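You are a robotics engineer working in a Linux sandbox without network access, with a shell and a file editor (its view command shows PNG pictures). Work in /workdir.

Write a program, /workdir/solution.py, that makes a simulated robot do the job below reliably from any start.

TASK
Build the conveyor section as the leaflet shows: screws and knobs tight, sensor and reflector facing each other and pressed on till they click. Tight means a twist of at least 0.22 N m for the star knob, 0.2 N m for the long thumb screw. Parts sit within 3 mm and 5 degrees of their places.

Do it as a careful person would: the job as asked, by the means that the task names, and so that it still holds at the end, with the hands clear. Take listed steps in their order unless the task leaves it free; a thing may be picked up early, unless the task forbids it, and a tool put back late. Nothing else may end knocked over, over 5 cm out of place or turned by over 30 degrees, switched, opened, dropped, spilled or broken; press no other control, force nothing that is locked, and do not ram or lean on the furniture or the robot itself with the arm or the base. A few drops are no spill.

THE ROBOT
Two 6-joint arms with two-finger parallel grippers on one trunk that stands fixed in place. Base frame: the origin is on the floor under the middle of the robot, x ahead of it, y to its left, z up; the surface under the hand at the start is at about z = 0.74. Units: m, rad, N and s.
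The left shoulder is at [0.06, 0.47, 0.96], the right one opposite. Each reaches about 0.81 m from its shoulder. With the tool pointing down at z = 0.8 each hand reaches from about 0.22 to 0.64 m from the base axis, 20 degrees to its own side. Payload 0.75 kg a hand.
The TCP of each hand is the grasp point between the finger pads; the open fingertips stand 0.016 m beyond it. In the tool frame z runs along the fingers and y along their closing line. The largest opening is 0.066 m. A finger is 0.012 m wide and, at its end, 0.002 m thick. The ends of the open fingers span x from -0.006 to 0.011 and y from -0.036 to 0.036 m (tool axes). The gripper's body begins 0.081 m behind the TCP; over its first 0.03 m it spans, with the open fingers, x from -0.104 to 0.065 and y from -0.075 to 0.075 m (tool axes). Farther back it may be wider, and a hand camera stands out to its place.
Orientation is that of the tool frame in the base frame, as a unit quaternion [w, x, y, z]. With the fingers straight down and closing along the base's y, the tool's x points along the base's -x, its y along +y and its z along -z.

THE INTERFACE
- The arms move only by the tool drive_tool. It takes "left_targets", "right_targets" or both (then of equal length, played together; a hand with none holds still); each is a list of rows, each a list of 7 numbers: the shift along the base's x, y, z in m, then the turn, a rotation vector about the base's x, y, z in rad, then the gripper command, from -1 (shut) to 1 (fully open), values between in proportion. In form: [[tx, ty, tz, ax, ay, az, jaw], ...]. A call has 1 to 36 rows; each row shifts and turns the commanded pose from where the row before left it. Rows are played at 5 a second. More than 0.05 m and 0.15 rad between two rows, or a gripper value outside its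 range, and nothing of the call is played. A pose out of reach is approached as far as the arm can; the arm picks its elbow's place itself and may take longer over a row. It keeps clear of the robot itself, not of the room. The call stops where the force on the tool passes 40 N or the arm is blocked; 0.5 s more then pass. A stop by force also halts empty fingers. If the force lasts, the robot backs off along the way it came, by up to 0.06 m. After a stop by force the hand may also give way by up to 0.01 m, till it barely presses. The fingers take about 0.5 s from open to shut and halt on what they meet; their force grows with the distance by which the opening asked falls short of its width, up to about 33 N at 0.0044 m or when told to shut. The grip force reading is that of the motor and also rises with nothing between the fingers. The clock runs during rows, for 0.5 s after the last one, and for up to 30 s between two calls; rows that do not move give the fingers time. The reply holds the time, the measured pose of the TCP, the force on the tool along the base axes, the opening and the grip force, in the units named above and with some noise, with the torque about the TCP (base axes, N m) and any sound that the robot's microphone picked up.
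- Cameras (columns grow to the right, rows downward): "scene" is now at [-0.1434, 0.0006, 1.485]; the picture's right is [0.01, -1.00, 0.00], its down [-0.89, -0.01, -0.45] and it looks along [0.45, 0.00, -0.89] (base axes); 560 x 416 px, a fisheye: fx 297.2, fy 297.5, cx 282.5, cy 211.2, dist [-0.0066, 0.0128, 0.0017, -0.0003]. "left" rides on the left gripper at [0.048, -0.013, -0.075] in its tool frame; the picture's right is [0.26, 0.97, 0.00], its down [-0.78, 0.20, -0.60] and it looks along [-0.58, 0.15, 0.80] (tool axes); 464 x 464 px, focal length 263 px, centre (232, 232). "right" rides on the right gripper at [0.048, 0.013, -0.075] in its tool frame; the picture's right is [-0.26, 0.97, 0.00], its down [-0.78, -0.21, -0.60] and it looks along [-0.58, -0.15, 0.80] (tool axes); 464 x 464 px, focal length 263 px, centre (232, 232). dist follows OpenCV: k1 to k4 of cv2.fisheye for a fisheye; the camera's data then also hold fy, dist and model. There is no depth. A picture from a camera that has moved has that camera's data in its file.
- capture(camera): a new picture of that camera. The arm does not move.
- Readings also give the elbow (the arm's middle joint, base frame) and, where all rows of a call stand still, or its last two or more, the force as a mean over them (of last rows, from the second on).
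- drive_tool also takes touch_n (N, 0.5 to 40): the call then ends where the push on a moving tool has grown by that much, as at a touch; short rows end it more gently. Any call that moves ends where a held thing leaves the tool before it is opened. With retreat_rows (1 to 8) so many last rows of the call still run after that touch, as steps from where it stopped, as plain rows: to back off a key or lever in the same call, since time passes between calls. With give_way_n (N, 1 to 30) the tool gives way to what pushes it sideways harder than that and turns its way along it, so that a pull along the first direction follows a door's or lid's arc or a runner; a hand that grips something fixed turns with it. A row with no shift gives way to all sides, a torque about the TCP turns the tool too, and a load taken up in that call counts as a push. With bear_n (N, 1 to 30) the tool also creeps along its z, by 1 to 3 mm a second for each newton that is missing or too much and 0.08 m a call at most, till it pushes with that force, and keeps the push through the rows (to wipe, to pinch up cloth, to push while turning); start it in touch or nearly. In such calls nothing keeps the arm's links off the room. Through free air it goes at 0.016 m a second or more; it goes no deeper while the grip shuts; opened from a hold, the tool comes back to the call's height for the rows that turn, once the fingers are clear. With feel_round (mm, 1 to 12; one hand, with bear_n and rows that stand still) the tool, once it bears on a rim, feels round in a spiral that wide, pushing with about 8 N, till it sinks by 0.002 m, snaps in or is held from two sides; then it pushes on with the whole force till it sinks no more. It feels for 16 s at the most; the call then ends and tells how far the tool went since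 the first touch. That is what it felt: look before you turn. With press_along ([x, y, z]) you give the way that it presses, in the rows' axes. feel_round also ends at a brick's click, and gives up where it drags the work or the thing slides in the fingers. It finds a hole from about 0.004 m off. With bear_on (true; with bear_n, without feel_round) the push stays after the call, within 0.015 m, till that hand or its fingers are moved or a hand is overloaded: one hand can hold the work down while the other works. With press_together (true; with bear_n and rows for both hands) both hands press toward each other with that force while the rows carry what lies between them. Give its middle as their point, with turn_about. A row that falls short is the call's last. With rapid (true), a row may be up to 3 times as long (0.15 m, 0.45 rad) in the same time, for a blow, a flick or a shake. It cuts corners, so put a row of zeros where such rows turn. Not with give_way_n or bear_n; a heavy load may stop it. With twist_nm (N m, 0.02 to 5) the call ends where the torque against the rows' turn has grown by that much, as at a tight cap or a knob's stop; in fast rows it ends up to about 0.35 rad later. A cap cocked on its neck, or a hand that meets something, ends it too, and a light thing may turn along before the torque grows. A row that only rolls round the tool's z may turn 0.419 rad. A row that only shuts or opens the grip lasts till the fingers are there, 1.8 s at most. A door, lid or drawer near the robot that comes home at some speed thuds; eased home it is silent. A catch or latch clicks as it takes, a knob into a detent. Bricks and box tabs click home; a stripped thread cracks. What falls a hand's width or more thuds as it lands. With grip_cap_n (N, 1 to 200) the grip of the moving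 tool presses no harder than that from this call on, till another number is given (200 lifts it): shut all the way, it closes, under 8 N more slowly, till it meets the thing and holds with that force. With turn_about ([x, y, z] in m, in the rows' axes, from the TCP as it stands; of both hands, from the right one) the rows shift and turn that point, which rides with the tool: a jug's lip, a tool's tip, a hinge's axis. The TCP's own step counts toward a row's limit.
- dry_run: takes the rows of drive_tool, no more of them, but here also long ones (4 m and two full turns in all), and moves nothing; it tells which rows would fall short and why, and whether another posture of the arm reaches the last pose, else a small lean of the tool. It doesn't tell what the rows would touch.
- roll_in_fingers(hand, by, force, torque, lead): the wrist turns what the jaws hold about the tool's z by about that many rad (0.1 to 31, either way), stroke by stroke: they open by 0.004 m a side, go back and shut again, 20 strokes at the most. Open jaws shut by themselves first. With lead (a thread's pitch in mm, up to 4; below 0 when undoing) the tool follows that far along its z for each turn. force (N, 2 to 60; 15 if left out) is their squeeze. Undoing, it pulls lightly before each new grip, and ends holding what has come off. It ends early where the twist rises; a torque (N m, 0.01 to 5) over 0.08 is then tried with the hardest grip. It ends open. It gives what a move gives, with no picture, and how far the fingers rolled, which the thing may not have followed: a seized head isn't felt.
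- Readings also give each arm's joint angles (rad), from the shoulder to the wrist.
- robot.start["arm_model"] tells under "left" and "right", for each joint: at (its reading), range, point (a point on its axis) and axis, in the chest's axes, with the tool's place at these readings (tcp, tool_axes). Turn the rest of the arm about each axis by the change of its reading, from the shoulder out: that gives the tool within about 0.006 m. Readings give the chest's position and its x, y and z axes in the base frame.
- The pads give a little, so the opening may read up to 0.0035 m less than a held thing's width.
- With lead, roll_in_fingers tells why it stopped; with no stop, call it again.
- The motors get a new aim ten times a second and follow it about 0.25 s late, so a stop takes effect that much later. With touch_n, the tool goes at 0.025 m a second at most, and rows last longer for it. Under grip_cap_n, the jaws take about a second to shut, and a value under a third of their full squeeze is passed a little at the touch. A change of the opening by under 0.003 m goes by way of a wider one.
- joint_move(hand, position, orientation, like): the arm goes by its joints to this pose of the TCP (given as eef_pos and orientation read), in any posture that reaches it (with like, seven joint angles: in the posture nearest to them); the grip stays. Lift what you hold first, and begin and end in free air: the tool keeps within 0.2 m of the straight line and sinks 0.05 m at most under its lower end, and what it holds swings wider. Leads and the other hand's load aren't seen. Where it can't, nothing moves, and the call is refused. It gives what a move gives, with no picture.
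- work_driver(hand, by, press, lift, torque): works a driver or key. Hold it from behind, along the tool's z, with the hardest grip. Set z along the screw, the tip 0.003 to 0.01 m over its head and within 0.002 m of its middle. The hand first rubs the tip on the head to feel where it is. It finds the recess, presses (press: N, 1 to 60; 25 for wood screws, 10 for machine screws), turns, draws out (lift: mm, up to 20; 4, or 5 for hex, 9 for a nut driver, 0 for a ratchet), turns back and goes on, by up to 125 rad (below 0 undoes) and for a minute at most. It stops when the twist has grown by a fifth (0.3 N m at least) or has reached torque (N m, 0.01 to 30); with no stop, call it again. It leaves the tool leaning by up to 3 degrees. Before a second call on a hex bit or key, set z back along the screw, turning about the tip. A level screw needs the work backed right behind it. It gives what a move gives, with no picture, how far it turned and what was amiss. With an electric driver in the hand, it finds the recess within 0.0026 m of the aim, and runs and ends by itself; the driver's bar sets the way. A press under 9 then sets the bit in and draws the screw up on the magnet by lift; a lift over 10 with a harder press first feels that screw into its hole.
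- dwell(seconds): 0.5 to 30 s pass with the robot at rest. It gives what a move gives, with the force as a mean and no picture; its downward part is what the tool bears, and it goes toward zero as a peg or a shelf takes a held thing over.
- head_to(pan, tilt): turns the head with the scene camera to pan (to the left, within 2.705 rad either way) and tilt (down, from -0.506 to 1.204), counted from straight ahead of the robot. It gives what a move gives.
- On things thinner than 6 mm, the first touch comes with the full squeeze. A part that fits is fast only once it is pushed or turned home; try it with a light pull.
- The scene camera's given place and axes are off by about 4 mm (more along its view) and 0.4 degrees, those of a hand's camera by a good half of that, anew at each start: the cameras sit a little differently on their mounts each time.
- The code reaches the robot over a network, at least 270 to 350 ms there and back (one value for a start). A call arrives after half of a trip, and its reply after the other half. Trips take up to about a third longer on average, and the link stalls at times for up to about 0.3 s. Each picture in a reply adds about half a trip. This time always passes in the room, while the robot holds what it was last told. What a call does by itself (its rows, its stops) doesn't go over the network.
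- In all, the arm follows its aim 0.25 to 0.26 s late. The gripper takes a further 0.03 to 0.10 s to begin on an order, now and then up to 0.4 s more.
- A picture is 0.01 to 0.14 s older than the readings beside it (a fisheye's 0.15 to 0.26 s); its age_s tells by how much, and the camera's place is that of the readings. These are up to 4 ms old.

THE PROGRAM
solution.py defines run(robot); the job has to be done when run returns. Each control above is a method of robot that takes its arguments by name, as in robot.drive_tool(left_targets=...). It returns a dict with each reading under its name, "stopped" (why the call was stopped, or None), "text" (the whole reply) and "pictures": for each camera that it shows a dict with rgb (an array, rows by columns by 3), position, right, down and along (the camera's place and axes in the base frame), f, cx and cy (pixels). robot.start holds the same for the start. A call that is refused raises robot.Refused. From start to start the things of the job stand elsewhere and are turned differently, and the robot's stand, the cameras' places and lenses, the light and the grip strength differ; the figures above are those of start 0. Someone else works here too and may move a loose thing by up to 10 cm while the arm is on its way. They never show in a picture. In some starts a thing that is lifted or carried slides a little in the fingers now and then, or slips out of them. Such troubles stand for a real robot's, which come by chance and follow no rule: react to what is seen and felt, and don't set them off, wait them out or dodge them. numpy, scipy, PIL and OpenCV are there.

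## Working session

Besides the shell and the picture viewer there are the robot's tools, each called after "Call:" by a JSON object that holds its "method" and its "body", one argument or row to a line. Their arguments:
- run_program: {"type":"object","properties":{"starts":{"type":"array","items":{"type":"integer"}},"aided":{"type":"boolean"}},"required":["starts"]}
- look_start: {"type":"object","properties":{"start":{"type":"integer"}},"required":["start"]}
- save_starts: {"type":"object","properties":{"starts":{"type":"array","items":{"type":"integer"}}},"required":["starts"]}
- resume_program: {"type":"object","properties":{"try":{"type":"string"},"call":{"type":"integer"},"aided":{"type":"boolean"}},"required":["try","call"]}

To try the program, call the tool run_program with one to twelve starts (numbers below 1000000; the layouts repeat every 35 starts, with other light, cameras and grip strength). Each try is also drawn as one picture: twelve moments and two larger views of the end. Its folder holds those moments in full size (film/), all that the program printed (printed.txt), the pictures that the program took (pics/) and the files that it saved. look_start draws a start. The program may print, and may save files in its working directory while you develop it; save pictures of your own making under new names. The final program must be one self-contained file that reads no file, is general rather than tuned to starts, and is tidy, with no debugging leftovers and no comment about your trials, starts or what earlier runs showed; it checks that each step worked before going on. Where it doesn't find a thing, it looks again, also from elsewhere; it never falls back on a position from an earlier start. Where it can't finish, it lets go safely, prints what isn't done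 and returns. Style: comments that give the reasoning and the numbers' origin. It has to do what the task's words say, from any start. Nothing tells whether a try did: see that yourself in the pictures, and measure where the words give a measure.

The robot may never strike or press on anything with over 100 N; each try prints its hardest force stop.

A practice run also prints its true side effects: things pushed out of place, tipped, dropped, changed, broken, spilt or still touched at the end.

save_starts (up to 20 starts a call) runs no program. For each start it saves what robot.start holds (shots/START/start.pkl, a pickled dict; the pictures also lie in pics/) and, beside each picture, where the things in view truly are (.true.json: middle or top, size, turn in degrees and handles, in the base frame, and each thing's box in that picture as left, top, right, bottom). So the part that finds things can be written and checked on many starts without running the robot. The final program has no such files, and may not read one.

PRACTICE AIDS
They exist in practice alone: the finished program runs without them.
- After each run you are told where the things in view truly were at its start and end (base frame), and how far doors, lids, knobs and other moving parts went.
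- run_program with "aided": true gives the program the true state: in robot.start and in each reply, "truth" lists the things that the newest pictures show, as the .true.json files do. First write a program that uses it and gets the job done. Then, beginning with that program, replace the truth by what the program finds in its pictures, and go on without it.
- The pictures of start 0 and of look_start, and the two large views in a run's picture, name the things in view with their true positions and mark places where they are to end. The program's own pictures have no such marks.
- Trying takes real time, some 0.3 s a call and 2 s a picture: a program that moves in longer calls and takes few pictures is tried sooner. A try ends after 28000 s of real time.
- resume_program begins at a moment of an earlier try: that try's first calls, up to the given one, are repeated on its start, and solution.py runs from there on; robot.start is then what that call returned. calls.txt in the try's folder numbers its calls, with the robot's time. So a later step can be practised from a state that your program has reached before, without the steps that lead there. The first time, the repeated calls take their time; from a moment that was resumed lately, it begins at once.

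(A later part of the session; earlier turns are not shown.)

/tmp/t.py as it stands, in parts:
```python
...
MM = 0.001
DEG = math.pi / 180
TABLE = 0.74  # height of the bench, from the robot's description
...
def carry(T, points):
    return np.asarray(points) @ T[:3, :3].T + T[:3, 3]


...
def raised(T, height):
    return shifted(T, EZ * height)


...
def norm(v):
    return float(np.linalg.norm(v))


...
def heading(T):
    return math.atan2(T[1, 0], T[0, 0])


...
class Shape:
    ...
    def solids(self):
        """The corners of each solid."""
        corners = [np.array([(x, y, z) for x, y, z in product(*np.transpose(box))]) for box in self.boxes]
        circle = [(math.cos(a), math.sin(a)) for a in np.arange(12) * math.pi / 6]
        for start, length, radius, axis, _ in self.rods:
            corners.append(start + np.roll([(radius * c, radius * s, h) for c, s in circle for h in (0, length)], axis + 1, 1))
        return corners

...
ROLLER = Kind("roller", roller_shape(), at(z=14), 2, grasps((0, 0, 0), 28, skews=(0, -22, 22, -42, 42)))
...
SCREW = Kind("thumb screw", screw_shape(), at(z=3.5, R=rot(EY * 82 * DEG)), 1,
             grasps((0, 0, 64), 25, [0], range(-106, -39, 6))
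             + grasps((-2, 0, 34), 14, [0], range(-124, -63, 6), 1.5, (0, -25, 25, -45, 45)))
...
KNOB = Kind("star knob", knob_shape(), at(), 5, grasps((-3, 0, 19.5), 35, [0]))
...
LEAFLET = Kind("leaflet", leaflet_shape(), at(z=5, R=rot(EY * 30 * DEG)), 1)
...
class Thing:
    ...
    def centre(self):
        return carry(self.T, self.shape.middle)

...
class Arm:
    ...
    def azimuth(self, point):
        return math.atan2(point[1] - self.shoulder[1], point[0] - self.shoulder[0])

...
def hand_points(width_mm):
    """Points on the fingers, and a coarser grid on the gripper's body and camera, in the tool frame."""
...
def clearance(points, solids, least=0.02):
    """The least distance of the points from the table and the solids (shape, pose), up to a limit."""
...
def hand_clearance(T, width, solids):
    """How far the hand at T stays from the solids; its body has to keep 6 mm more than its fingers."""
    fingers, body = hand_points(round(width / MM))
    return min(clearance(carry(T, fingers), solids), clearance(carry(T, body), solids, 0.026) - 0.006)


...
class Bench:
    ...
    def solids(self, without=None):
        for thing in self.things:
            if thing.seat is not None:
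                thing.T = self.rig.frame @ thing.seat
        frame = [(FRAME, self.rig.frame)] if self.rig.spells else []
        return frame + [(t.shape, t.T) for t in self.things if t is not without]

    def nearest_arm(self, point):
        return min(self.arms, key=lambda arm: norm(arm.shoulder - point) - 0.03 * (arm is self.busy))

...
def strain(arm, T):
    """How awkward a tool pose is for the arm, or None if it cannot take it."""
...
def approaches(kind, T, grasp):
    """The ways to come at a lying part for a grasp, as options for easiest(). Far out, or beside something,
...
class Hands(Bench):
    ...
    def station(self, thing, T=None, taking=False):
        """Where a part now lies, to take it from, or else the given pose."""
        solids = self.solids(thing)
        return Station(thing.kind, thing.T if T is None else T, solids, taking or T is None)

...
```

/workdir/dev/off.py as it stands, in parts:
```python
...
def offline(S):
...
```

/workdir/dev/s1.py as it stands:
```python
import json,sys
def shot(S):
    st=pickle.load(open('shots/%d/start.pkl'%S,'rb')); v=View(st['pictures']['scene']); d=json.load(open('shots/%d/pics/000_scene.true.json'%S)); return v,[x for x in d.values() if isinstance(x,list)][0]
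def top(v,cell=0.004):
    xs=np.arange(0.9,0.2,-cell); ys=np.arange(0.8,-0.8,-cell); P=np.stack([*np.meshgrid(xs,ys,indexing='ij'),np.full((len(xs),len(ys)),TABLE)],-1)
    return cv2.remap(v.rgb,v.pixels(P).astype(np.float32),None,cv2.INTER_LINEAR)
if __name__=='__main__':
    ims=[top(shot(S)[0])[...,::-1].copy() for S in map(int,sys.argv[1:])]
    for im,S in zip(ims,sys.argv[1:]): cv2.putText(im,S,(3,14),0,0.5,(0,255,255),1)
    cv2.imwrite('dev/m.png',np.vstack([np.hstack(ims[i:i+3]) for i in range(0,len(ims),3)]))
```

View /workdir/dev/m.png

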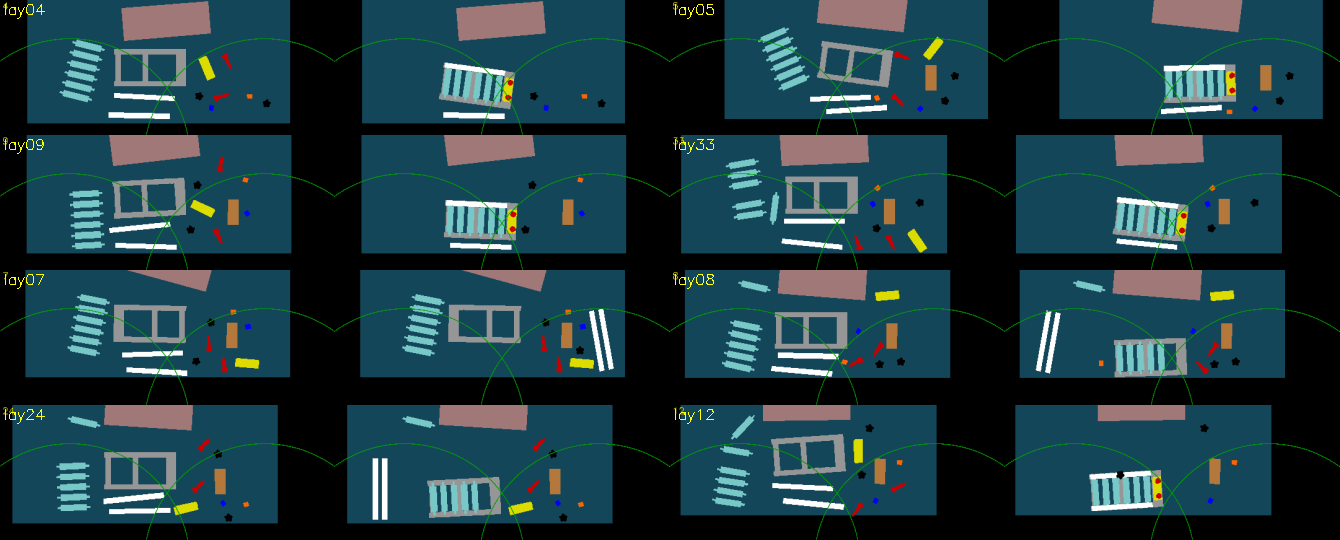

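```bash
cd /workdir; cat > dev/b3.py <<'E'
exec(open('dev/off.py').read().split("if __name__")[0])
for S,kind,key in ((8,ROLLER,lambda t:t.centre[0]),(24,ROLLER,lambda t:t.centre[0]),(12,KNOB,lambda t:t.centre[0]),(7,SCREW,lambda t:t.centre[1])):
    job,b=offline(S); t=max([t for t in job.things if t.kind is kind],key=key); arm=job.nearest_arm(t.centre); st=job.station(t)
    print(S,kind.name,t.centre,'yaw %.0f az %.0f'%(heading(t.T)/DEG,arm.azimuth(t.centre)/DEG),'dist %.3f'%norm((t.centre-arm.shoulder)[:2]))
    res=[]
    for g in kind.grasps:
        for T,op,c in approaches(kind,t.T,g):
            s=[strain(arm,raised(T,u)) for u in (0,0.035)]
            if None in s: continue
            f,bd=hand_points(round(op/MM))
            res.append((hand_clearance(T,op,st.solids)/MM,g.lean,max(s),c,op/MM,[round(clearance(carry(T,p),[x],0.03)/MM) for p in (f,bd) for x in (st.solids[-1],[s for s in st.solids if s[0] is LEAFLET.shape][0])],round((carry(T,f)[:,2].min()-TABLE)/MM),round((carry(T,bd)[:,2].min()-TABLE)/MM)))
    print(len(res))
    for r in sorted(res,key=lambda r:(-round(min(r[0],3)),r[2]+r[3]))[:6]: print('  ',np.round(r[:5],1),r[5:])
E
cat src/p*.py dev/dbg.py dev/b3.py > /tmp/t.py; python3 /tmp/t.py
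```

```text
8 roller [0.75 0.4  0.75] yaw 76 az -6 dist 0.694
48
   [ -2.5 -36.    1.6   5.5  58.1] ([-2, -2, 20, 20], -2, 20)
   [ -3.3 -18.    1.4   3.5  47.1] ([-3, -3, 27, 27], -3, 27)
   [-3.3 18.   1.6  3.5 47.1] ([-3, -3, 16, 16], -3, 16)
   [-3.5 24.   1.7  3.5 47.1] ([-3, -3, 5, 5], -3, 5)
   [ -3.5 -36.    1.6   4.8  63.1] ([-3, -3, 20, 20], -3, 20)
   [ -2.5 -42.    2.1   5.5  58.1] ([-3, -3, 10, 10], -3, 10)
24 roller [0.75 0.4  0.75] yaw -103 az -6 dist 0.690
64
   [-2.2 30.   1.5  5.5 58.1] ([-2, -2, 10, 10], -2, 10)
   [ -2.5 -36.    1.6   5.5  58.1] ([-2, -2, 20, 20], -2, 20)
   [ -3.3 -18.    1.4   3.5  47.1] ([-3, -3, 27, 27], -3, 27)
   [-3.3 18.   1.6  3.5 47.1] ([-3, -3, 16, 16], -3, 16)
   [-3.5 24.   1.7  3.5 47.1] ([-3, -3, 5, 5], -3, 5)
   [-3.2 30.   1.5  4.8 63.1] ([-3, -3, 10, 10], -3, 10)
12 star knob [ 0.72 -0.16  0.75] yaw -81 az 25 dist 0.727
0
7 thumb screw [ 0.47 -0.2   0.75] yaw -176 az 33 dist 0.493
868
   [  5.9 -82.    0.4   0.   37. ] ([6, 6, 30, 30], 6, 90)
   [  4.4 -82.    0.4   0.   37. ] ([4, 4, 30, 30], 4, 87)
   [  5.9 -76.    0.4   0.   37. ] ([6, 6, 30, 30], 6, 92)
   [  4.2 -82.    0.4   0.   26. ] ([4, 4, 30, 30], 4, 88)
   [  3.9 -76.    0.4   0.   37. ] ([4, 4, 30, 30], 4, 84)
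   [  3.7 -76.    0.4   0.   26. ] ([4, 4, 30, 30], 4, 90)
```

```bash
cd /workdir; ls; wc -l src/*.py dev/*.py; cat mk.sh; cat src/p1_math.py
```

```text
dev
mk.sh
old
pics
runs
shots
solution.py
src
start0
   137 src/p1_math.py
   305 src/p2_vision.py
   209 src/p3_parts.py
   177 src/p4_overview.py
   343 src/p5_robot.py
   290 src/p6_bench.py
   272 src/p7_hands.py
   462 src/p8_job.py
    26 dev/b1.py
    14 dev/b2.py
    13 dev/b3.py
    27 dev/base.py
    30 dev/c1.py
    40 dev/c2.py
     6 dev/c3.py
     3 dev/c4.py
    19 dev/c5.py
    19 dev/c6.py
    15 dev/crop.py
    41 dev/d1.py
    16 dev/d2.py
    73 dev/dbg.py
    19 dev/e1.py
    41 dev/e2.py
    24 dev/e3.py
    23 dev/e4.py
    41 dev/e5.py
    23 dev/e6.py
     4 dev/ed.py
    17 dev/f1.py
    30 dev/f2.py
    15 dev/f3.py
    35 dev/f4.py
    16 dev/f5.py
     9 dev/f6.py
    10 dev/f7.py
    10 dev/f8.py
     9 dev/g1.py
     5 dev/g2.py
    50 dev/g3.py
    31 dev/kin.py
    19 dev/kin0.py
    14 dev/mont.py
     2 dev/norollers.py
    17 dev/o1.py
    28 dev/o2.py
    11 dev/o3.py
    25 dev/off.py
    11 dev/p1.py
    10 dev/plot.py
     9 dev/rep.py
    10 dev/s1.py
    19 dev/s10.py
     8 dev/s11.py
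    24 dev/s2.py
    15 dev/s3.py
    17 dev/s4.py
     6 dev/s5.py
    13 dev/s6.py
     6 dev/s7.py
    17 dev/s8.py
    17 dev/s9.py
    13 dev/summ.py
    15 dev/summ2.py
    12 dev/t1.py
    15 dev/t2.py
    26 dev/t3.py
    12 dev/t4.py
    19 dev/t5.py
    14 dev/t6.py
    22 dev/t7.py
   157 dev/vis0.py
    21 dev/x1.py
    42 dev/x2.py
    38 dev/x3.py
    15 dev/x4.py
    16 dev/x5.py
    89 dev/xl.py
    12 dev/y1.py
  3785 total
#!/bin/bash
# mk.sh out extra...
out=$1; shift
cat /workdir/src/p*.py /workdir/dev/dbg.py "$@" > $out
import math
from collections import namedtuple
from functools import cached_property, lru_cache
from itertools import product

import cv2
import numpy as np
from scipy.spatial.transform import Rotation

MM = 0.001
DEG = math.pi / 180
TABLE = 0.74  # height of the bench, from the robot's description
EX, EY, EZ = np.eye(3)


# ---------------------------------------------------------------- geometry
# Poses are 4 x 4 matrices in the base frame unless their name says otherwise.

def rot(vector):
    if np.ndim(vector) > 1:
        return Rotation.from_rotvec(vector).as_matrix()
    return cv2.Rodrigues(np.asarray(vector, float))[0]


def rotvec(matrix):
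    return Rotation.from_matrix(matrix).as_rotvec()


def pose(R=np.eye(3), p=(0, 0, 0)):
    T = np.eye(4)
    T[:3, :3], T[:3, 3] = R, p
    return T


def flat(x, y, yaw=0.0, z=TABLE):
    return pose(rot(EZ * yaw), (x, y, z))


def at(x=0, y=0, z=0, R=np.eye(3)):
    """A pose given in millimetres."""
    return pose(R, np.array([x, y, z]) * MM)


def inv(T):
    return pose(T[:3, :3].T, -T[:3, :3].T @ T[:3, 3])


def carry(T, points):
    return np.asarray(points) @ T[:3, :3].T + T[:3, 3]


def shifted(T, step):
    return pose(T[:3, :3], T[:3, 3] + step)


def raised(T, height):
    return shifted(T, EZ * height)


def spins(T, axis, degrees):
    """T turned about one of its own axes by each of these angles."""
    return [T @ pose(rot(axis * d * DEG)) for d in degrees]


def swivelled(T, point, turn):
    """T turned about a point by a rotation vector."""
    return pose(rot(turn), point) @ shifted(T, -point)


def nudged(T, d):
    """T shifted by d[:3] and turned about its own origin by d[3:], both in base axes."""
    return pose(rot(d[3:]) @ T[:3, :3], T[:3, 3] + d[:3])


def gap(A, B):
    """The nudge that takes B to A."""
    return np.r_[A[:3, 3] - B[:3, 3], rotvec(A[:3, :3] @ B[:3, :3].T)]


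def norm(v):
    return float(np.linalg.norm(v))


def unit(v):
    v = np.asarray(v, float)
    return v / np.maximum(np.linalg.norm(v, axis=-1, keepdims=True), 1e-12)


def heading(T):
    return math.atan2(T[1, 0], T[0, 0])


def wrap(angle):
    return (angle + math.pi) % (2 * math.pi) - math.pi


def angle_between(a, b):
    return math.acos(np.clip(unit(a) @ unit(b), -1, 1))


# ---------------------------------------------------------------- arm kinematics
# Link lengths and joint ranges are those of robot.start["arm_model"]. Joint angles
# here are six, and all count the same way round on both arms.

SIGN = {"left": 1, "right": -1}
UPPER_ARM, ELBOW_OFFSET, FOREARM, HAND = 0.3, 0.0595, 0.3, 0.1997
JOINT_LOW = np.array([-3.05, -1.81, 0.04, -3.05, -1.83, -3.05])
JOINT_HIGH = np.array([3.05, 1.22, 3.10, 3.05, 2.19, 3.05])
DOWN = np.diag([-1.0, 1.0, -1.0])


def forward(shoulder, q):
    """The tool's pose at joint angles q, and its Jacobian."""
    links = ((2, (0, 0, 0)), (1, (ELBOW_OFFSET, 0, UPPER_ARM)), (1, (0, 0, FOREARM)),
             (2, (0, 0, 0)), (1, (0, 0, 0)), (2, (0, 0, HAND)))
    R, p, points, axes = np.eye(3), shoulder, [], []
    for angle, (axis, link) in zip(q, links):
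        points.append(p)
        axes.append(R[:, axis])
        c, s = math.cos(angle), math.sin(angle)
        R = R @ ([[c, -s, 0], [s, c, 0], [0, 0, 1]] if axis == 2 else [[c, 0, s], [0, 1, 0], [-s, 0, c]])
        p = p + R @ link
    return pose(R, p), np.vstack([np.cross(axes, p - np.array(points)).T, np.transpose(axes)])


def inverse(shoulder, T):
    """Joint angles for a tool pose with the elbow up; past its reach the arm is left nearly straight."""
    w = T[:3, 3] - HAND * T[:3, 2] - shoulder
    upper, offset = math.hypot(ELBOW_OFFSET, UPPER_ARM), math.atan2(ELBOW_OFFSET, UPPER_ARM)
    bend = math.acos(np.clip((w @ w - upper ** 2 - FOREARM ** 2) / (2 * upper * FOREARM), -1, 0.998))
    swing = math.atan2(w[1], w[0])
    pitch = (math.atan2(math.hypot(w[0], w[1]), w[2]) - offset
             - math.atan2(FOREARM * math.sin(bend), upper + FOREARM * math.cos(bend)))
    W = (rot(EZ * swing) @ rot(EY * (pitch + bend + offset))).T @ T[:3, :3]
    return np.array([swing, pitch, bend + offset, math.atan2(W[1, 2], W[0, 2]),
                     math.acos(np.clip(W[2, 2], -1, 1)), math.atan2(W[2, 1], -W[2, 0])])
```

```bash
cd /workdir; cat src/p2_vision.py src/p3_parts.py
```

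```text
# ---------------------------------------------------------------- pictures and outlines

class Shape:
    """A thing's outline for edge matching, and the solids that can hide it. Sizes go in as mm."""

    def __init__(self, spacing):
        self.spacing = spacing
        self.points, self.tangents = np.zeros((0, 3)), np.zeros((0, 3))
        self.boxes, self.rods = [], []

    def path(self, *corners):
        for a, b in zip(np.array(corners[:-1], float), np.array(corners[1:], float)):
            count = max(1, round(norm(b - a) / self.spacing))
            along = (np.arange(count)[:, None] + 0.5) / count
            self.points = np.vstack([self.points, (a + (b - a) * along) * MM])
            self.tangents = np.vstack([self.tangents, np.tile(unit(b - a), (count, 1))])

    def ring(self, centre, radius, axis=2):
        count = max(10, round(2 * math.pi * radius / self.spacing))
        turn = np.arange(count + 1) * 2 * math.pi / count
        circle = np.c_[np.cos(turn), np.sin(turn), 0 * turn] * radius / math.cos(math.pi / count)
        for a, b in zip(np.roll(circle, axis + 1, 1)[:-1] + centre, np.roll(circle, axis + 1, 1)[1:] + centre):
            self.points = np.vstack([self.points, (a + b) / 2 * MM])
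            self.tangents = np.vstack([self.tangents, unit(b - a)])

    def box(self, a, b, edges=False):
        low, high = np.minimum(a, b), np.maximum(a, b)
        self.boxes.append((low * MM, high * MM))
        if edges:
            around = [(low[0], low[1]), (high[0], low[1]), (high[0], high[1]), (low[0], high[1])]
            for z in (low[2], high[2]):
                self.path(*[(*c, z) for c in around + around[:1]])
            for c in around:
                self.path((*c, low[2]), (*c, high[2]))

    def rod(self, start, length, radius, axis=2, rims=(), outline=True):
        """A cylinder along one of the thing's axes; rims names the ends (0, 1) that show as edges."""
        count = max(2, round(length / self.spacing)) if outline else 0
        self.rods.append((np.array(start) * MM, length * MM, radius * MM, axis, count))
        for end in rims:
            self.ring(np.array(start) + np.eye(3)[axis] * length * end, radius, axis)

    def outline(self, eye):
        """Edge points with their tangents; a cylinder's two side lines depend on the eye's place."""
        points, tangents = [self.points], [self.tangents]
        for start, length, radius, axis, count in self.rods:
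            along = np.eye(3)[axis]
            out = eye - start - along * (eye - start)[axis]
            cos = min(radius / max(norm(out), 1e-9), 1.0)
            line = start + np.outer((np.arange(count) + 0.5) / max(count, 1) * length, along)
            for side in (-1, 1):
                sideways = side * math.sqrt(1 - cos ** 2) * np.cross(along, unit(out))
                points.append(line + radius * (cos * unit(out) + sideways))
                tangents.append(np.tile(along, (count, 1)))
        return np.vstack(points), np.vstack(tangents)

    def hides(self, points, eye, grow=-0.4 * MM):
        """Which points have one of the solids between them and the eye."""
        ray = eye - points
        ray = np.where(np.abs(ray) < 1e-9, 1e-9, ray)
        hidden = np.zeros(len(points), bool)
        if self.boxes:
            low, high = np.array(self.boxes).transpose(1, 0, 2)
            t0 = (low - grow - points[:, None]) / ray[:, None]
            t1 = (high + grow - points[:, None]) / ray[:, None]
            hidden |= (np.minimum(t0, t1).max(2).clip(0) < np.maximum(t0, t1).min(2).clip(None, 1)).any(1)
        for start, length, radius, axis, _ in self.rods:
            o, d = np.roll(points - start, -axis - 1, 1), np.roll(ray, -axis - 1, 1)
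            a, b = (d[:, :2] ** 2).sum(1), (o[:, :2] * d[:, :2]).sum(1)
            root = np.sqrt((b ** 2 - a * ((o[:, :2] ** 2).sum(1) - (radius + grow) ** 2)).clip(0))
            t0, t1 = (-grow - o[:, 2]) / d[:, 2], (length + grow - o[:, 2]) / d[:, 2]
            enter = np.maximum((-b - root) / a, np.minimum(t0, t1)).clip(0)
            hidden |= enter < np.minimum((-b + root) / a, np.maximum(t0, t1)).clip(None, 1)
        return hidden

    def distance(self, points):
        """Each point's distance from the solids; 0 inside them."""
        nearest = np.full(len(points), np.inf)
        if self.boxes:
            low, high = np.array(self.boxes).transpose(1, 0, 2)
            outside = np.maximum(low - points[:, None], points[:, None] - high).clip(0)
            nearest = np.sqrt((outside ** 2).sum(2).min(1))
        for start, length, radius, axis, _ in self.rods:
            o = np.roll(points - start, -axis - 1, 1)
            nearest = np.minimum(nearest, np.hypot((np.hypot(o[:, 0], o[:, 1]) - radius).clip(0),
                                                   np.maximum(-o[:, 2], o[:, 2] - length).clip(0)))
        return nearest

    @cached_property
    def bounds(self):
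        corners = np.vstack([self.points] + [np.array(box) for box in self.boxes])
        return corners.min(0), corners.max(0)

    @cached_property
    def middle(self):
        return sum(self.bounds) / 2

    @cached_property
    def solids(self):
        """The corners of each solid."""
        corners = [np.array([(x, y, z) for x, y, z in product(*np.transpose(box))]) for box in self.boxes]
        circle = [(math.cos(a), math.sin(a)) for a in np.arange(12) * math.pi / 6]
        for start, length, radius, axis, _ in self.rods:
            corners.append(start + np.roll([(radius * c, radius * s, h) for c, s in circle for h in (0, length)], axis + 1, 1))
        return corners

    @cached_property
    def size(self):
        return norm(self.bounds[1] - self.bounds[0])

    @cached_property
    def skin(self):
        """A thinned set of surface points, for collision checks."""
        points = np.vstack([self.outline(self.middle + eye)[0] for eye in np.eye(3)])
        return points[np.unique(np.round(points / 0.008), axis=0, return_index=True)[1]]


class View:
    """One picture with its camera's pose T (columns: right, down, along)."""

    EDGE = 0.02  # the slope of sqrt(brightness) per pixel at which an edge counts half

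    def __init__(self, picture):
        self.rgb = np.asarray(picture["rgb"])
        self.focal = np.array([picture["f"], picture.get("fy", picture["f"])])
        self.centre = np.array([picture["cx"], picture["cy"]]) - 0.5
        self.fisheye = picture.get("dist")
        u, _, v = np.linalg.svd(np.c_[picture["right"], picture["down"], picture["along"]])
        self.T = pose(u @ v, picture["position"])
        self.blind = np.zeros(self.rgb.shape[:2], np.uint8)  # pixels that the fingers cover
        self.screens = []  # (shape, pose) of things known to stand in the view
        self.frame_score = 0.0
        # Scaled to a like brightness, and the root evens out the grain of dark and bright parts.
        level = np.percentile(self.rgb[::4, ::4].max(2), 75)
        smooth = cv2.GaussianBlur(np.sqrt(self.rgb.astype(np.float32) * (0.6 / max(level, 30)) + 0.01), (0, 0), 0.7)
        self.gx = cv2.Sobel(smooth, -1, 1, 0, scale=1 / 8)
        self.gy = cv2.Sobel(smooth, -1, 0, 1, scale=1 / 8)
        self.maps = None

    def pixels(self, points):
        P = carry(inv(self.T), points)
        if self.fisheye is None:
            return P[..., :2] / np.maximum(P[..., 2:], 1e-3) * self.focal + self.centre
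        radius = np.maximum(np.linalg.norm(P[..., :2], axis=-1, keepdims=True), 1e-9)
        angle = np.arctan2(radius, P[..., 2:])
        bent = angle * np.polyval([*self.fisheye[::-1], 1], angle ** 2)
        return P[..., :2] / radius * bent * self.focal + self.centre

    def sees(self, pixels):
        i = np.round(pixels).astype(int)
        ok = (i >= 2).all(-1) & (i < np.array(self.blind.shape[::-1]) - 2).all(-1)
        ok[ok] = self.blind[i[ok][:, 1], i[ok][:, 0]] == 0
        return ok

    def normals(self, points, tangents):
        along = unit(self.pixels(points + 1e-4 * tangents) - self.pixels(points))
        return np.stack([-along[..., 1], along[..., 0]], -1)

    def cone(self, shape, T):
        """The direction in which a shape is seen, and roughly its angular radius."""
        ray = carry(T, shape.middle) - self.T[:3, 3]
        distance = norm(ray)
        return ray / distance, 0.6 * shape.size / distance

    def edges(self, shape, T):
        """The visible edge points of a shape at pose T, and their tangents."""
        eye = carry(inv(T), self.T[:3, 3])
        local, tangents = shape.outline(eye)
        points = carry(T, local)
        keep = np.flatnonzero(self.sees(self.pixels(points)))
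        keep = keep[~shape.hides(local[keep], eye)]
        sight, size = self.cone(shape, T)
        for other, where in self.screens:
            other_sight, other_size = self.cone(other, where)
            if norm(sight - other_sight) < size + other_size and (other is not shape or norm(where[:3, 3] - T[:3, 3]) > 0.015):
                back = inv(where)
                keep = keep[~other.hides(carry(back, points[keep]), carry(back, self.T[:3, 3]), grow=0.5 * MM)]
        return points[keep], tangents[keep] @ T[:3, :3].T

    def match(self, pixels, normals, reach):
        """For each point the offset along its normal to the likeliest parallel edge, and that edge's weight."""
        steps = np.arange(-reach - 1, reach + 1.01, 0.5)
        along = np.c_[normals[:, 1], -normals[:, 0]]
        gx = gy = 0
        for k in (-1.2, 0, 1.2):
            where = ((pixels + k * along)[:, None] + normals[:, None] * steps[:, None]).astype(np.float32)
            gx = gx + cv2.remap(self.gx, where, None, cv2.INTER_LINEAR) / 3
            gy = gy + cv2.remap(self.gy, where, None, cv2.INTER_LINEAR) / 3
        across, beside = (np.linalg.norm(gx * d[:, 0, None, None] + gy * d[:, 1, None, None], axis=2)
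                          for d in (normals, along))
        g = (across - beside).clip(0)
        mid = g[:, 1:-1]
        weight = mid ** 2 / (mid ** 2 + self.EDGE ** 2) * (mid > g[:, :-2]) * (mid >= g[:, 2:])
        k = np.argmax(weight * np.exp(-0.5 * (steps[1:-1] / (0.6 * reach)) ** 2), 1)
        row = np.arange(len(pixels))
        a, b, c = g[row, k], g[row, k + 1], g[row, k + 2]
        peak = 0.25 * (a - c) / np.minimum(a - 2 * b + c, -1e-9)
        return steps[k + 1] + peak * (weight[row, k] > 0), weight[row, k]

    def agreement(self, points, tangents):
        """Mean edge strength under each of several outlines (first axis); quick and blurred, for searching."""
        if self.maps is None:
            self.maps = []
            for turn in np.arange(8) * math.pi / 8:
                c, s = math.cos(turn), math.sin(turn)
                g = (np.linalg.norm(self.gx * c + self.gy * s, axis=2)
                     - 1.5 * np.linalg.norm(self.gy * c - self.gx * s, axis=2)).clip(0)
                self.maps.append(cv2.GaussianBlur(g * g / (g * g + self.EDGE ** 2), (0, 0), 1.6))
            self.maps = np.array(self.maps)
        middle = len(points) // 2
        normals = self.normals(points[middle], tangents)
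        bins = np.round(np.arctan2(normals[:, 1], normals[:, 0]) / (math.pi / 8)).astype(int) % 8
        pixels = self.pixels(points)
        seen = self.sees(pixels)
        i = np.round(pixels).astype(int) * seen[..., None]
        return np.where(seen, self.maps[bins, i[..., 1], i[..., 0]], 0.08).mean(1)


class Fit:
    """A pose found by edge matching. score is the share of the outline that met an edge,
    count the number of visible outline points, and sureness the inverse covariance of a nudge."""

    def __init__(self, T, score=0.0, count=0, sureness=np.zeros((6, 6))):
        self.T, self.score, self.count, self.sureness = T, score, count, sureness


def spread(shift_mm, turn_deg, axes=np.eye(3)):
    """Inverse covariance of a nudge with these deviations along and about the given axes."""
    W = np.zeros((6, 6))
    W[:3, :3] = axes @ np.diag(1 / (np.ones(3) * shift_mm * MM) ** 2) @ axes.T
    W[3:, 3:] = axes @ np.diag(1 / (np.ones(3) * turn_deg * DEG) ** 2) @ axes.T
    return W


def robust_step(J, offsets, weights, reach, prior, pull):
    """Weighted least squares that discounts stray matches. Neighbouring points err alike,
    so each counts as if it were only good to the search reach."""
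    step = np.zeros(J.shape[1])
    for _ in range(4):
        w = weights / (1 + ((offsets - J @ step) / (0.4 * reach)) ** 2) / reach ** 2
        step = np.linalg.solve((J.T * w) @ J + prior, (J.T * w) @ offsets + prior @ pull)
    return step, weights * np.exp(-0.5 * ((offsets - J @ step) / 0.8) ** 2), (J.T * w) @ J


def fit(view, shape, T, prior, expected=None, reaches=(6, 4, 3, 2, 1.5, 1.5)):
    """Pulls a shape from pose T onto the picture's edges, held to the expected pose by the prior."""
    expected = T if expected is None else expected
    for reach in reaches:
        points, tangents = view.edges(shape, T)
        if len(points) < 12:
            return Fit(T)
        pixels, normals = view.pixels(points), view.normals(points, tangents)
        offsets, weights = view.match(pixels, normals, reach)
        J = np.stack([((view.pixels(points + 1e-5 * e) - pixels) * normals).sum(1) / 1e-5 for e in np.eye(3)], 1)
        J = np.c_[J, np.cross(points - T[:3, 3], J)]
        step, met, sureness = robust_step(J, offsets, weights, reach, prior, gap(expected, T))
        T = nudged(T, step)
    # Many parallel edges count little more than a few, or the sides of a long thing would outvote its ends.
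    crowding = 0.02 + ((normals @ normals[::1 + len(points) // 100].T) ** 8).mean(1)
    return Fit(T, float(np.average(met, weights=crowding ** -0.8)), len(points), sureness)


def search(view, shape, T, span, turns, keep=4):
    """The likeliest poses among T slid up to span over the table and turned about the vertical."""
    step = 2.5 * norm(T[:3, 3] - view.T[:3, 3]) / view.focal[0]  # the edge maps are that many pixels wide
    grid = np.arange(-math.ceil(span / step), math.ceil(span / step) + 1) * step
    slides = np.array([(x, y, 0) for x in grid for y in grid])
    middle = carry(T, shape.middle)
    found = []
    for turn in turns:
        turned = swivelled(T, middle, EZ * turn)
        points, tangents = view.edges(shape, turned)
        if len(points) >= 12:
            some = slice(None, None, 1 + len(points) // 160)
            scores = view.agreement(points[some] + slides[:, None], tangents[some])
            for _ in range(keep):
                k = np.argmax(scores)
                found.append((scores[k], turn, slides[k], shifted(turned, slides[k])))
                scores[np.linalg.norm(slides - slides[k], axis=1) < 2.5 * step] = -1
    size = np.ptp(shape.points, axis=0).max() / 2
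    chosen = []
    for _, turn, slide, where in sorted(found, key=lambda f: -f[0]):
        if len(chosen) < keep and all(norm(slide - s) + abs(wrap(turn - t)) * size > 2.4 * step for t, s, _ in chosen):
            chosen.append((turn, slide, where))
    return [where for _, _, where in chosen]


def search_aim(view, shape, T, keep=6):
    """The likeliest poses if the camera is aimed up to 7 degrees otherwise than it reads."""
    points, tangents = view.edges(shape, T)
    if len(points) < 12:
        return []
    some, eye = slice(None, None, 1 + len(points) // 250), view.T[:3, 3]
    grid = np.arange(-32, 33, 2.5) / view.focal[0]
    turns = np.array([(a, b, c * DEG) for a in grid for b in grid for c in (-6, -4, -2, 0, 2, 4, 6)])
    Rs = rot(turns @ view.T[:3, :3].T)
    scores = view.agreement(np.einsum("kij,nj->kni", Rs, points[some] - eye) + eye, tangents[some])
    found = []
    for _ in range(keep):
        k = np.argmax(scores)
        found.append(pose(Rs[k], eye - Rs[k] @ eye) @ T)
        scores[np.linalg.norm((turns - turns[k])[:, :2], axis=1) < 7 / view.focal[0]] = -1
    return found


# ---------------------------------------------------------------- the parts
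# Sizes (mm) were measured by fitting these outlines to close hand-camera pictures.

SLOTS = [-148 + 50 * k for k in range(6)]  # along the frame, whose x points to the end plate
WALL_Y, WALL_TOP, AXLE_Z = 77, 56, 45.3
GUIDE_PIN, STUD, SENSOR_PIN = -123, -23, 77
STUD_TOP, SENSOR_PIN_TOP = 88, 90
PLATE_TOP, HOLE_X, HOLE_Y = 42, 157, 36


def frame_shape():
    s = Shape(5)
    for m in (-1, 1):
        inner, outer, back = m * 65.8, m * 88, m * 80  # a wall's two faces, and the back of its slots
        s.box((-173, inner, 7.5), (173, outer, 41.3))
        s.box((-173, back, 39), (127, outer, WALL_TOP))
        s.path((173, outer, 7.5), (-173, outer, 7.5), (-173, outer, WALL_TOP), (127, outer, WALL_TOP),
               (127, outer, 41.3), (173, outer, 41.3), (173, outer, 7.5))
        s.path((127, inner, 7.5), (-173, inner, 7.5), (-173, inner, WALL_TOP), (-173, outer, WALL_TOP))
        s.path((127, inner, 41.3), (127, inner, WALL_TOP), (127, outer, WALL_TOP))
        ends = [-173] + [x + e * 7.5 for x in SLOTS for e in (-1, 1)] + [127]
        for a, b in zip(ends[::2], ends[1::2]):
            s.path((a, inner, WALL_TOP), (b, inner, WALL_TOP))
            s.box((a, inner, 39), (b, outer, WALL_TOP))
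            s.box((max(a - 2.8, -173), inner, 39), (min(b + 2.8, 127), outer, 52))
        for x in SLOTS:
            s.path((x - 7.5, back, WALL_TOP), (x + 7.5, back, WALL_TOP))
            s.path((x - 4.7, inner, 41.3), (x + 4.7, inner, 41.3))
            for e in (-1, 1):
                s.path((x + e * 7.5, back, WALL_TOP), (x + e * 7.5, inner, WALL_TOP),
                       (x + e * 4.7, inner, 52), (x + e * 4.7, inner, 41.3))
                s.path((x + e * 4.7, inner, 52), (x + e * 4.7, back, 52))
        for x, top, radius in ((GUIDE_PIN, 76.5, 3.75), (STUD, STUD_TOP, 3.6), (SENSOR_PIN, SENSOR_PIN_TOP, 3.75)):
            s.rod((x, m * WALL_Y, WALL_TOP), top - WALL_TOP - 0.8, radius)
            s.ring((x, m * WALL_Y, top - 0.5), radius - 0.3)
        s.ring((HOLE_X, m * HOLE_Y, PLATE_TOP), 4)
    for x in (-155, -23):  # cross members
        s.box((x - 12, -66, 9), (x + 12, 66, 25.5))
        for e in (-12, 12):
            for z in (9, 25.5):
                s.path((x + e, -66, z), (x + e, 66, z))
    s.box((127, -67, 9), (173, 67, PLATE_TOP))
    s.path((127, -66, PLATE_TOP), (127, 66, PLATE_TOP))
    s.path((173, -88, PLATE_TOP), (173, 88, PLATE_TOP))
    return s


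def roller_shape(half=61, radius=14, axle=3.6, end=78):
    s = Shape(3)
    s.rod((-half, 0, 0), 2 * half, radius, axis=0, rims=(0, 1))
    s.rod((-end, 0, 0), end - half, axle, axis=0, rims=(0,))
    s.rod((half, 0, 0), end - half, axle, axis=0, rims=(1,))
    return s


def rail_shape(half=146, width=11, height=22, hole=4.5):
    s = Shape(4)
    s.box((-half, -width, 0), (half, width, height), edges=True)
    for x in (-100, 0, 100):
        s.ring((x, 0, height), hole)
    return s


def stop_shape(front=-22, wall=-14, back=14, base=8, half=55.8, top=44, hole=4.3, pad=-26, low=15, high=39, side=51):
    """The end stop, with its origin under the middle between its holes and its bumper toward -x."""
    s = Shape(3)
    profile = [(front, 0), (front, top), (wall, top), (wall, base), (back, base), (back, 0)]
    s.box((front, -half, 0), (wall, half, top))
    s.box((front, -half, 0), (back, half, base))
    s.box((pad, -side, low), (front + 1, side, high))
    for m in (-1, 1):
        s.path(*[(x, m * half, z) for x, z in profile + profile[:1]])
        s.ring((0, m * HOLE_Y, base), hole)
    for x, z in profile:
        s.path((x, -half, z), (x, half, z))
    s.path((pad, -side, high), (pad, -side, low), (pad, side, low), (pad, side, high))
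    return s


def screw_shape(thread=16, neck=57, length=71, core=3.8, shank=6.9, head=12.6):
    """The thumb screw, standing on its tip."""
    s = Shape(2)
    s.rod((0, 0, 0), thread, core, rims=(0,))
    s.rod((0, 0, thread), neck - thread, shank, rims=(0,))
    s.rod((0, 0, neck), length - neck, head, rims=(0, 1))
    return s


def knob_shape(hub=8.7, under=15.4, rim=22.8, top=25, mean=16.96, lobe=2.36, face=0.88, recess=0.32):
    """The star knob, with one of its five lobes toward x. Its top face and recess are smaller stars."""
    s = Shape(3)
    s.rod((0, 0, 0), under, hub, rims=(0,))
    turn = np.linspace(0, 2 * math.pi, 51)
    star = (mean + lobe * np.cos(5 * turn))[:, None] * np.c_[np.cos(turn), np.sin(turn)]
    for outline, z in ((star, under), (star, rim), (star * face, top), (star[::2] * recess, top)):
        s.path(*[(x, y, z) for x, y in outline])
    for size, low, high in ((1, under, rim), (face, rim, top)):
        s.rod((0, 0, low), high - low, size * (mean - lobe) - 0.3, outline=False)
        for tip in star[:50:10]:
            s.rod((*size * (tip - 6 * unit(tip)), low), high - low, size * 5.8, outline=False)
    return s


def eye_shape(socket=10, under=14, half=9.7, wide=11.5, top=39.4, tip=8.8, tail=-6.1, wing=7.4):
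    """The light sensor or its reflector, facing x like the white arrow on its top."""
    s = Shape(2)
    s.rod((0, 0, 0), under, socket, rims=(0,))
    s.box((-half, -wide, under), (half, wide, top), edges=True)
    s.path((tip, 0, top), (tail, wing, top), (tail, -wing, top), (tip, 0, top))
    return s


def block_shape():
    s = Shape(4)
    s.box((-60, -25, 0), (60, 25, 20), edges=True)
    for x in (-35, 35):
        s.ring((x, 0, 20), 4.3)
    return s


def leaflet_shape():
    """An A3 board, with its origin in the middle of its lower edge."""
    s = Shape(10)
    s.box((0, -210, 0), (6, 210, 297))
    s.path((0, -210, 0), (0, 210, 0), (0, 210, 297), (0, -210, 297), (0, -210, 0))
    return s


FRAME = frame_shape()
PAD = np.array([3, 0, 10]) * MM  # the middle of the finger pads in the tool frame


class Kind:
    """A kind of thing: how it looks, lies and is gripped.

    rest: its pose when it lies on the table at x = y = yaw = 0.
    turns: how many like poses it has in a full turn on the table."""

    def __init__(self, name, shape, rest, turns, grasps=()):
        self.name, self.shape, self.rest, self.turns = name, shape, rest, turns
        self.grasps = sorted(grasps, key=lambda g: abs(g.lean))

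    def freedom(self, span):
        """The prior for fitting it as it lies. A screw may rest on its tip or on its shoulder."""
        rise, tilt = (1.5, 2) if self is SCREW else (0.7, 0.3)
        return spread((span / MM, span / MM, rise), (tilt, tilt, 20))

    def rests(self, T):
        """The heights at which it may lie: a roller in its rack is 8 mm higher than one on the table."""
        if self is ROLLER and T[2, 3] < TABLE + 0.03:
            return [raised(T, TABLE + z * MM - T[2, 3]) for z in (22, 14)]
        return [T]

    def lying(self, x, y, yaw):
        """Its pose on the table with its middle over x, y."""
        T = flat(0, 0, yaw) @ self.rest
        return shifted(T, np.r_[[x, y] - carry(T, self.shape.middle)[:2], 0])

    def alike(self, T):
        """Poses that come to the same as T, since the part is round or alike at both ends."""
        if self is ROLLER:
            return [S for end in spins(T, EZ, (0, 180)) for S in spins(end, EX, range(-42, 43, 6))]
        return spins(T, EZ, range(0, 360, {SCREW: 12, KNOB: 30, RAIL: 180}.get(self, 360)))


# tool: the tool's pose in the part's frame. skews: by how many degrees the open fingers may come at it askew.
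Grasp = namedtuple("Grasp", "tool width cost lean skews")


def grasps(point, width, yaws=(0, 180), leans=range(-60, 43, 6), cost=0.0, skews=(0,)):
    """Grasps with this point (mm) between the pads. The tool points along the part's -z, turned by
    each yaw and then leant about its closing line by each lean (degrees)."""
    turns = [(rot(EZ * yaw * DEG) @ DOWN @ rot(EY * lean * DEG), lean) for yaw in yaws for lean in leans]
    return [Grasp(pose(R, np.array(point) * MM - R @ PAD), width * MM, cost, lean, skews) for R, lean in turns]


ROLLER = Kind("roller", roller_shape(), at(z=14), 2, grasps((0, 0, 0), 28, skews=(0, -22, 22, -42, 42)))
RAIL = Kind("guide rail", rail_shape(), at(), 2,
            [g for x in (-30, -15, 0, 15, 30) for g in grasps((x, 0, 13), 22, cost=abs(x) / 25)])
STOP = Kind("end stop", stop_shape(), at(), 1, grasps((-20, 0, 33), 12, (90, 270), skews=(0, -20, 20, -40, 40)))
# The screw lies on its head's rim and its tip. It is gripped with the camera on the tip's side.
SCREW = Kind("thumb screw", screw_shape(), at(z=3.5, R=rot(EY * 82 * DEG)), 1,
             grasps((0, 0, 64), 25, [0], range(-106, -39, 6))
             + grasps((-2, 0, 34), 14, [0], range(-124, -63, 6), 1.5, (0, -25, 25, -45, 45)))
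# The knob is gripped with its axis on the tool's, so that the wrist alone can turn it.
KNOB = Kind("star knob", knob_shape(), at(), 5, grasps((-3, 0, 19.5), 35, [0]))
EYE_GRASPS = (grasps((0, 0, 30), 24, skews=(0, -22, 22))
              + grasps((0, 0, 34), 21, (90, 270), cost=0.3, skews=(0, -22, 22)))
SENSOR = Kind("light sensor", eye_shape(), at(), 1, EYE_GRASPS)
REFLECTOR = Kind("reflector", SENSOR.shape, at(), 1, EYE_GRASPS)
BASE = Kind("frame", FRAME, at(), 1)
BLOCK = Kind("wooden block", block_shape(), at(), 2)
LEAFLET = Kind("leaflet", leaflet_shape(), at(z=5, R=rot(EY * 30 * DEG)), 1)

# How many there are of each kind, and the merit (see Overview) that parts true finds from false ones.
STOCK = {RAIL: (2, 0.33), STOP: (1, 0.25), BLOCK: (1, 0.24), ROLLER: (6, 0.22),
         SENSOR: (1, 0.1), REFLECTOR: (1, 0.17), SCREW: (2, 0.22), KNOB: (2, 0.24)}


class Thing:
    """Something on the bench. seat is its pose in the frame's axes, while it rests on the frame."""

    def __init__(self, kind, T):
        self.kind, self.shape, self.name, self.T, self.seat = kind, kind.shape, kind.name, T, None

    @property
    def centre(self):
        return carry(self.T, self.shape.middle)
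```

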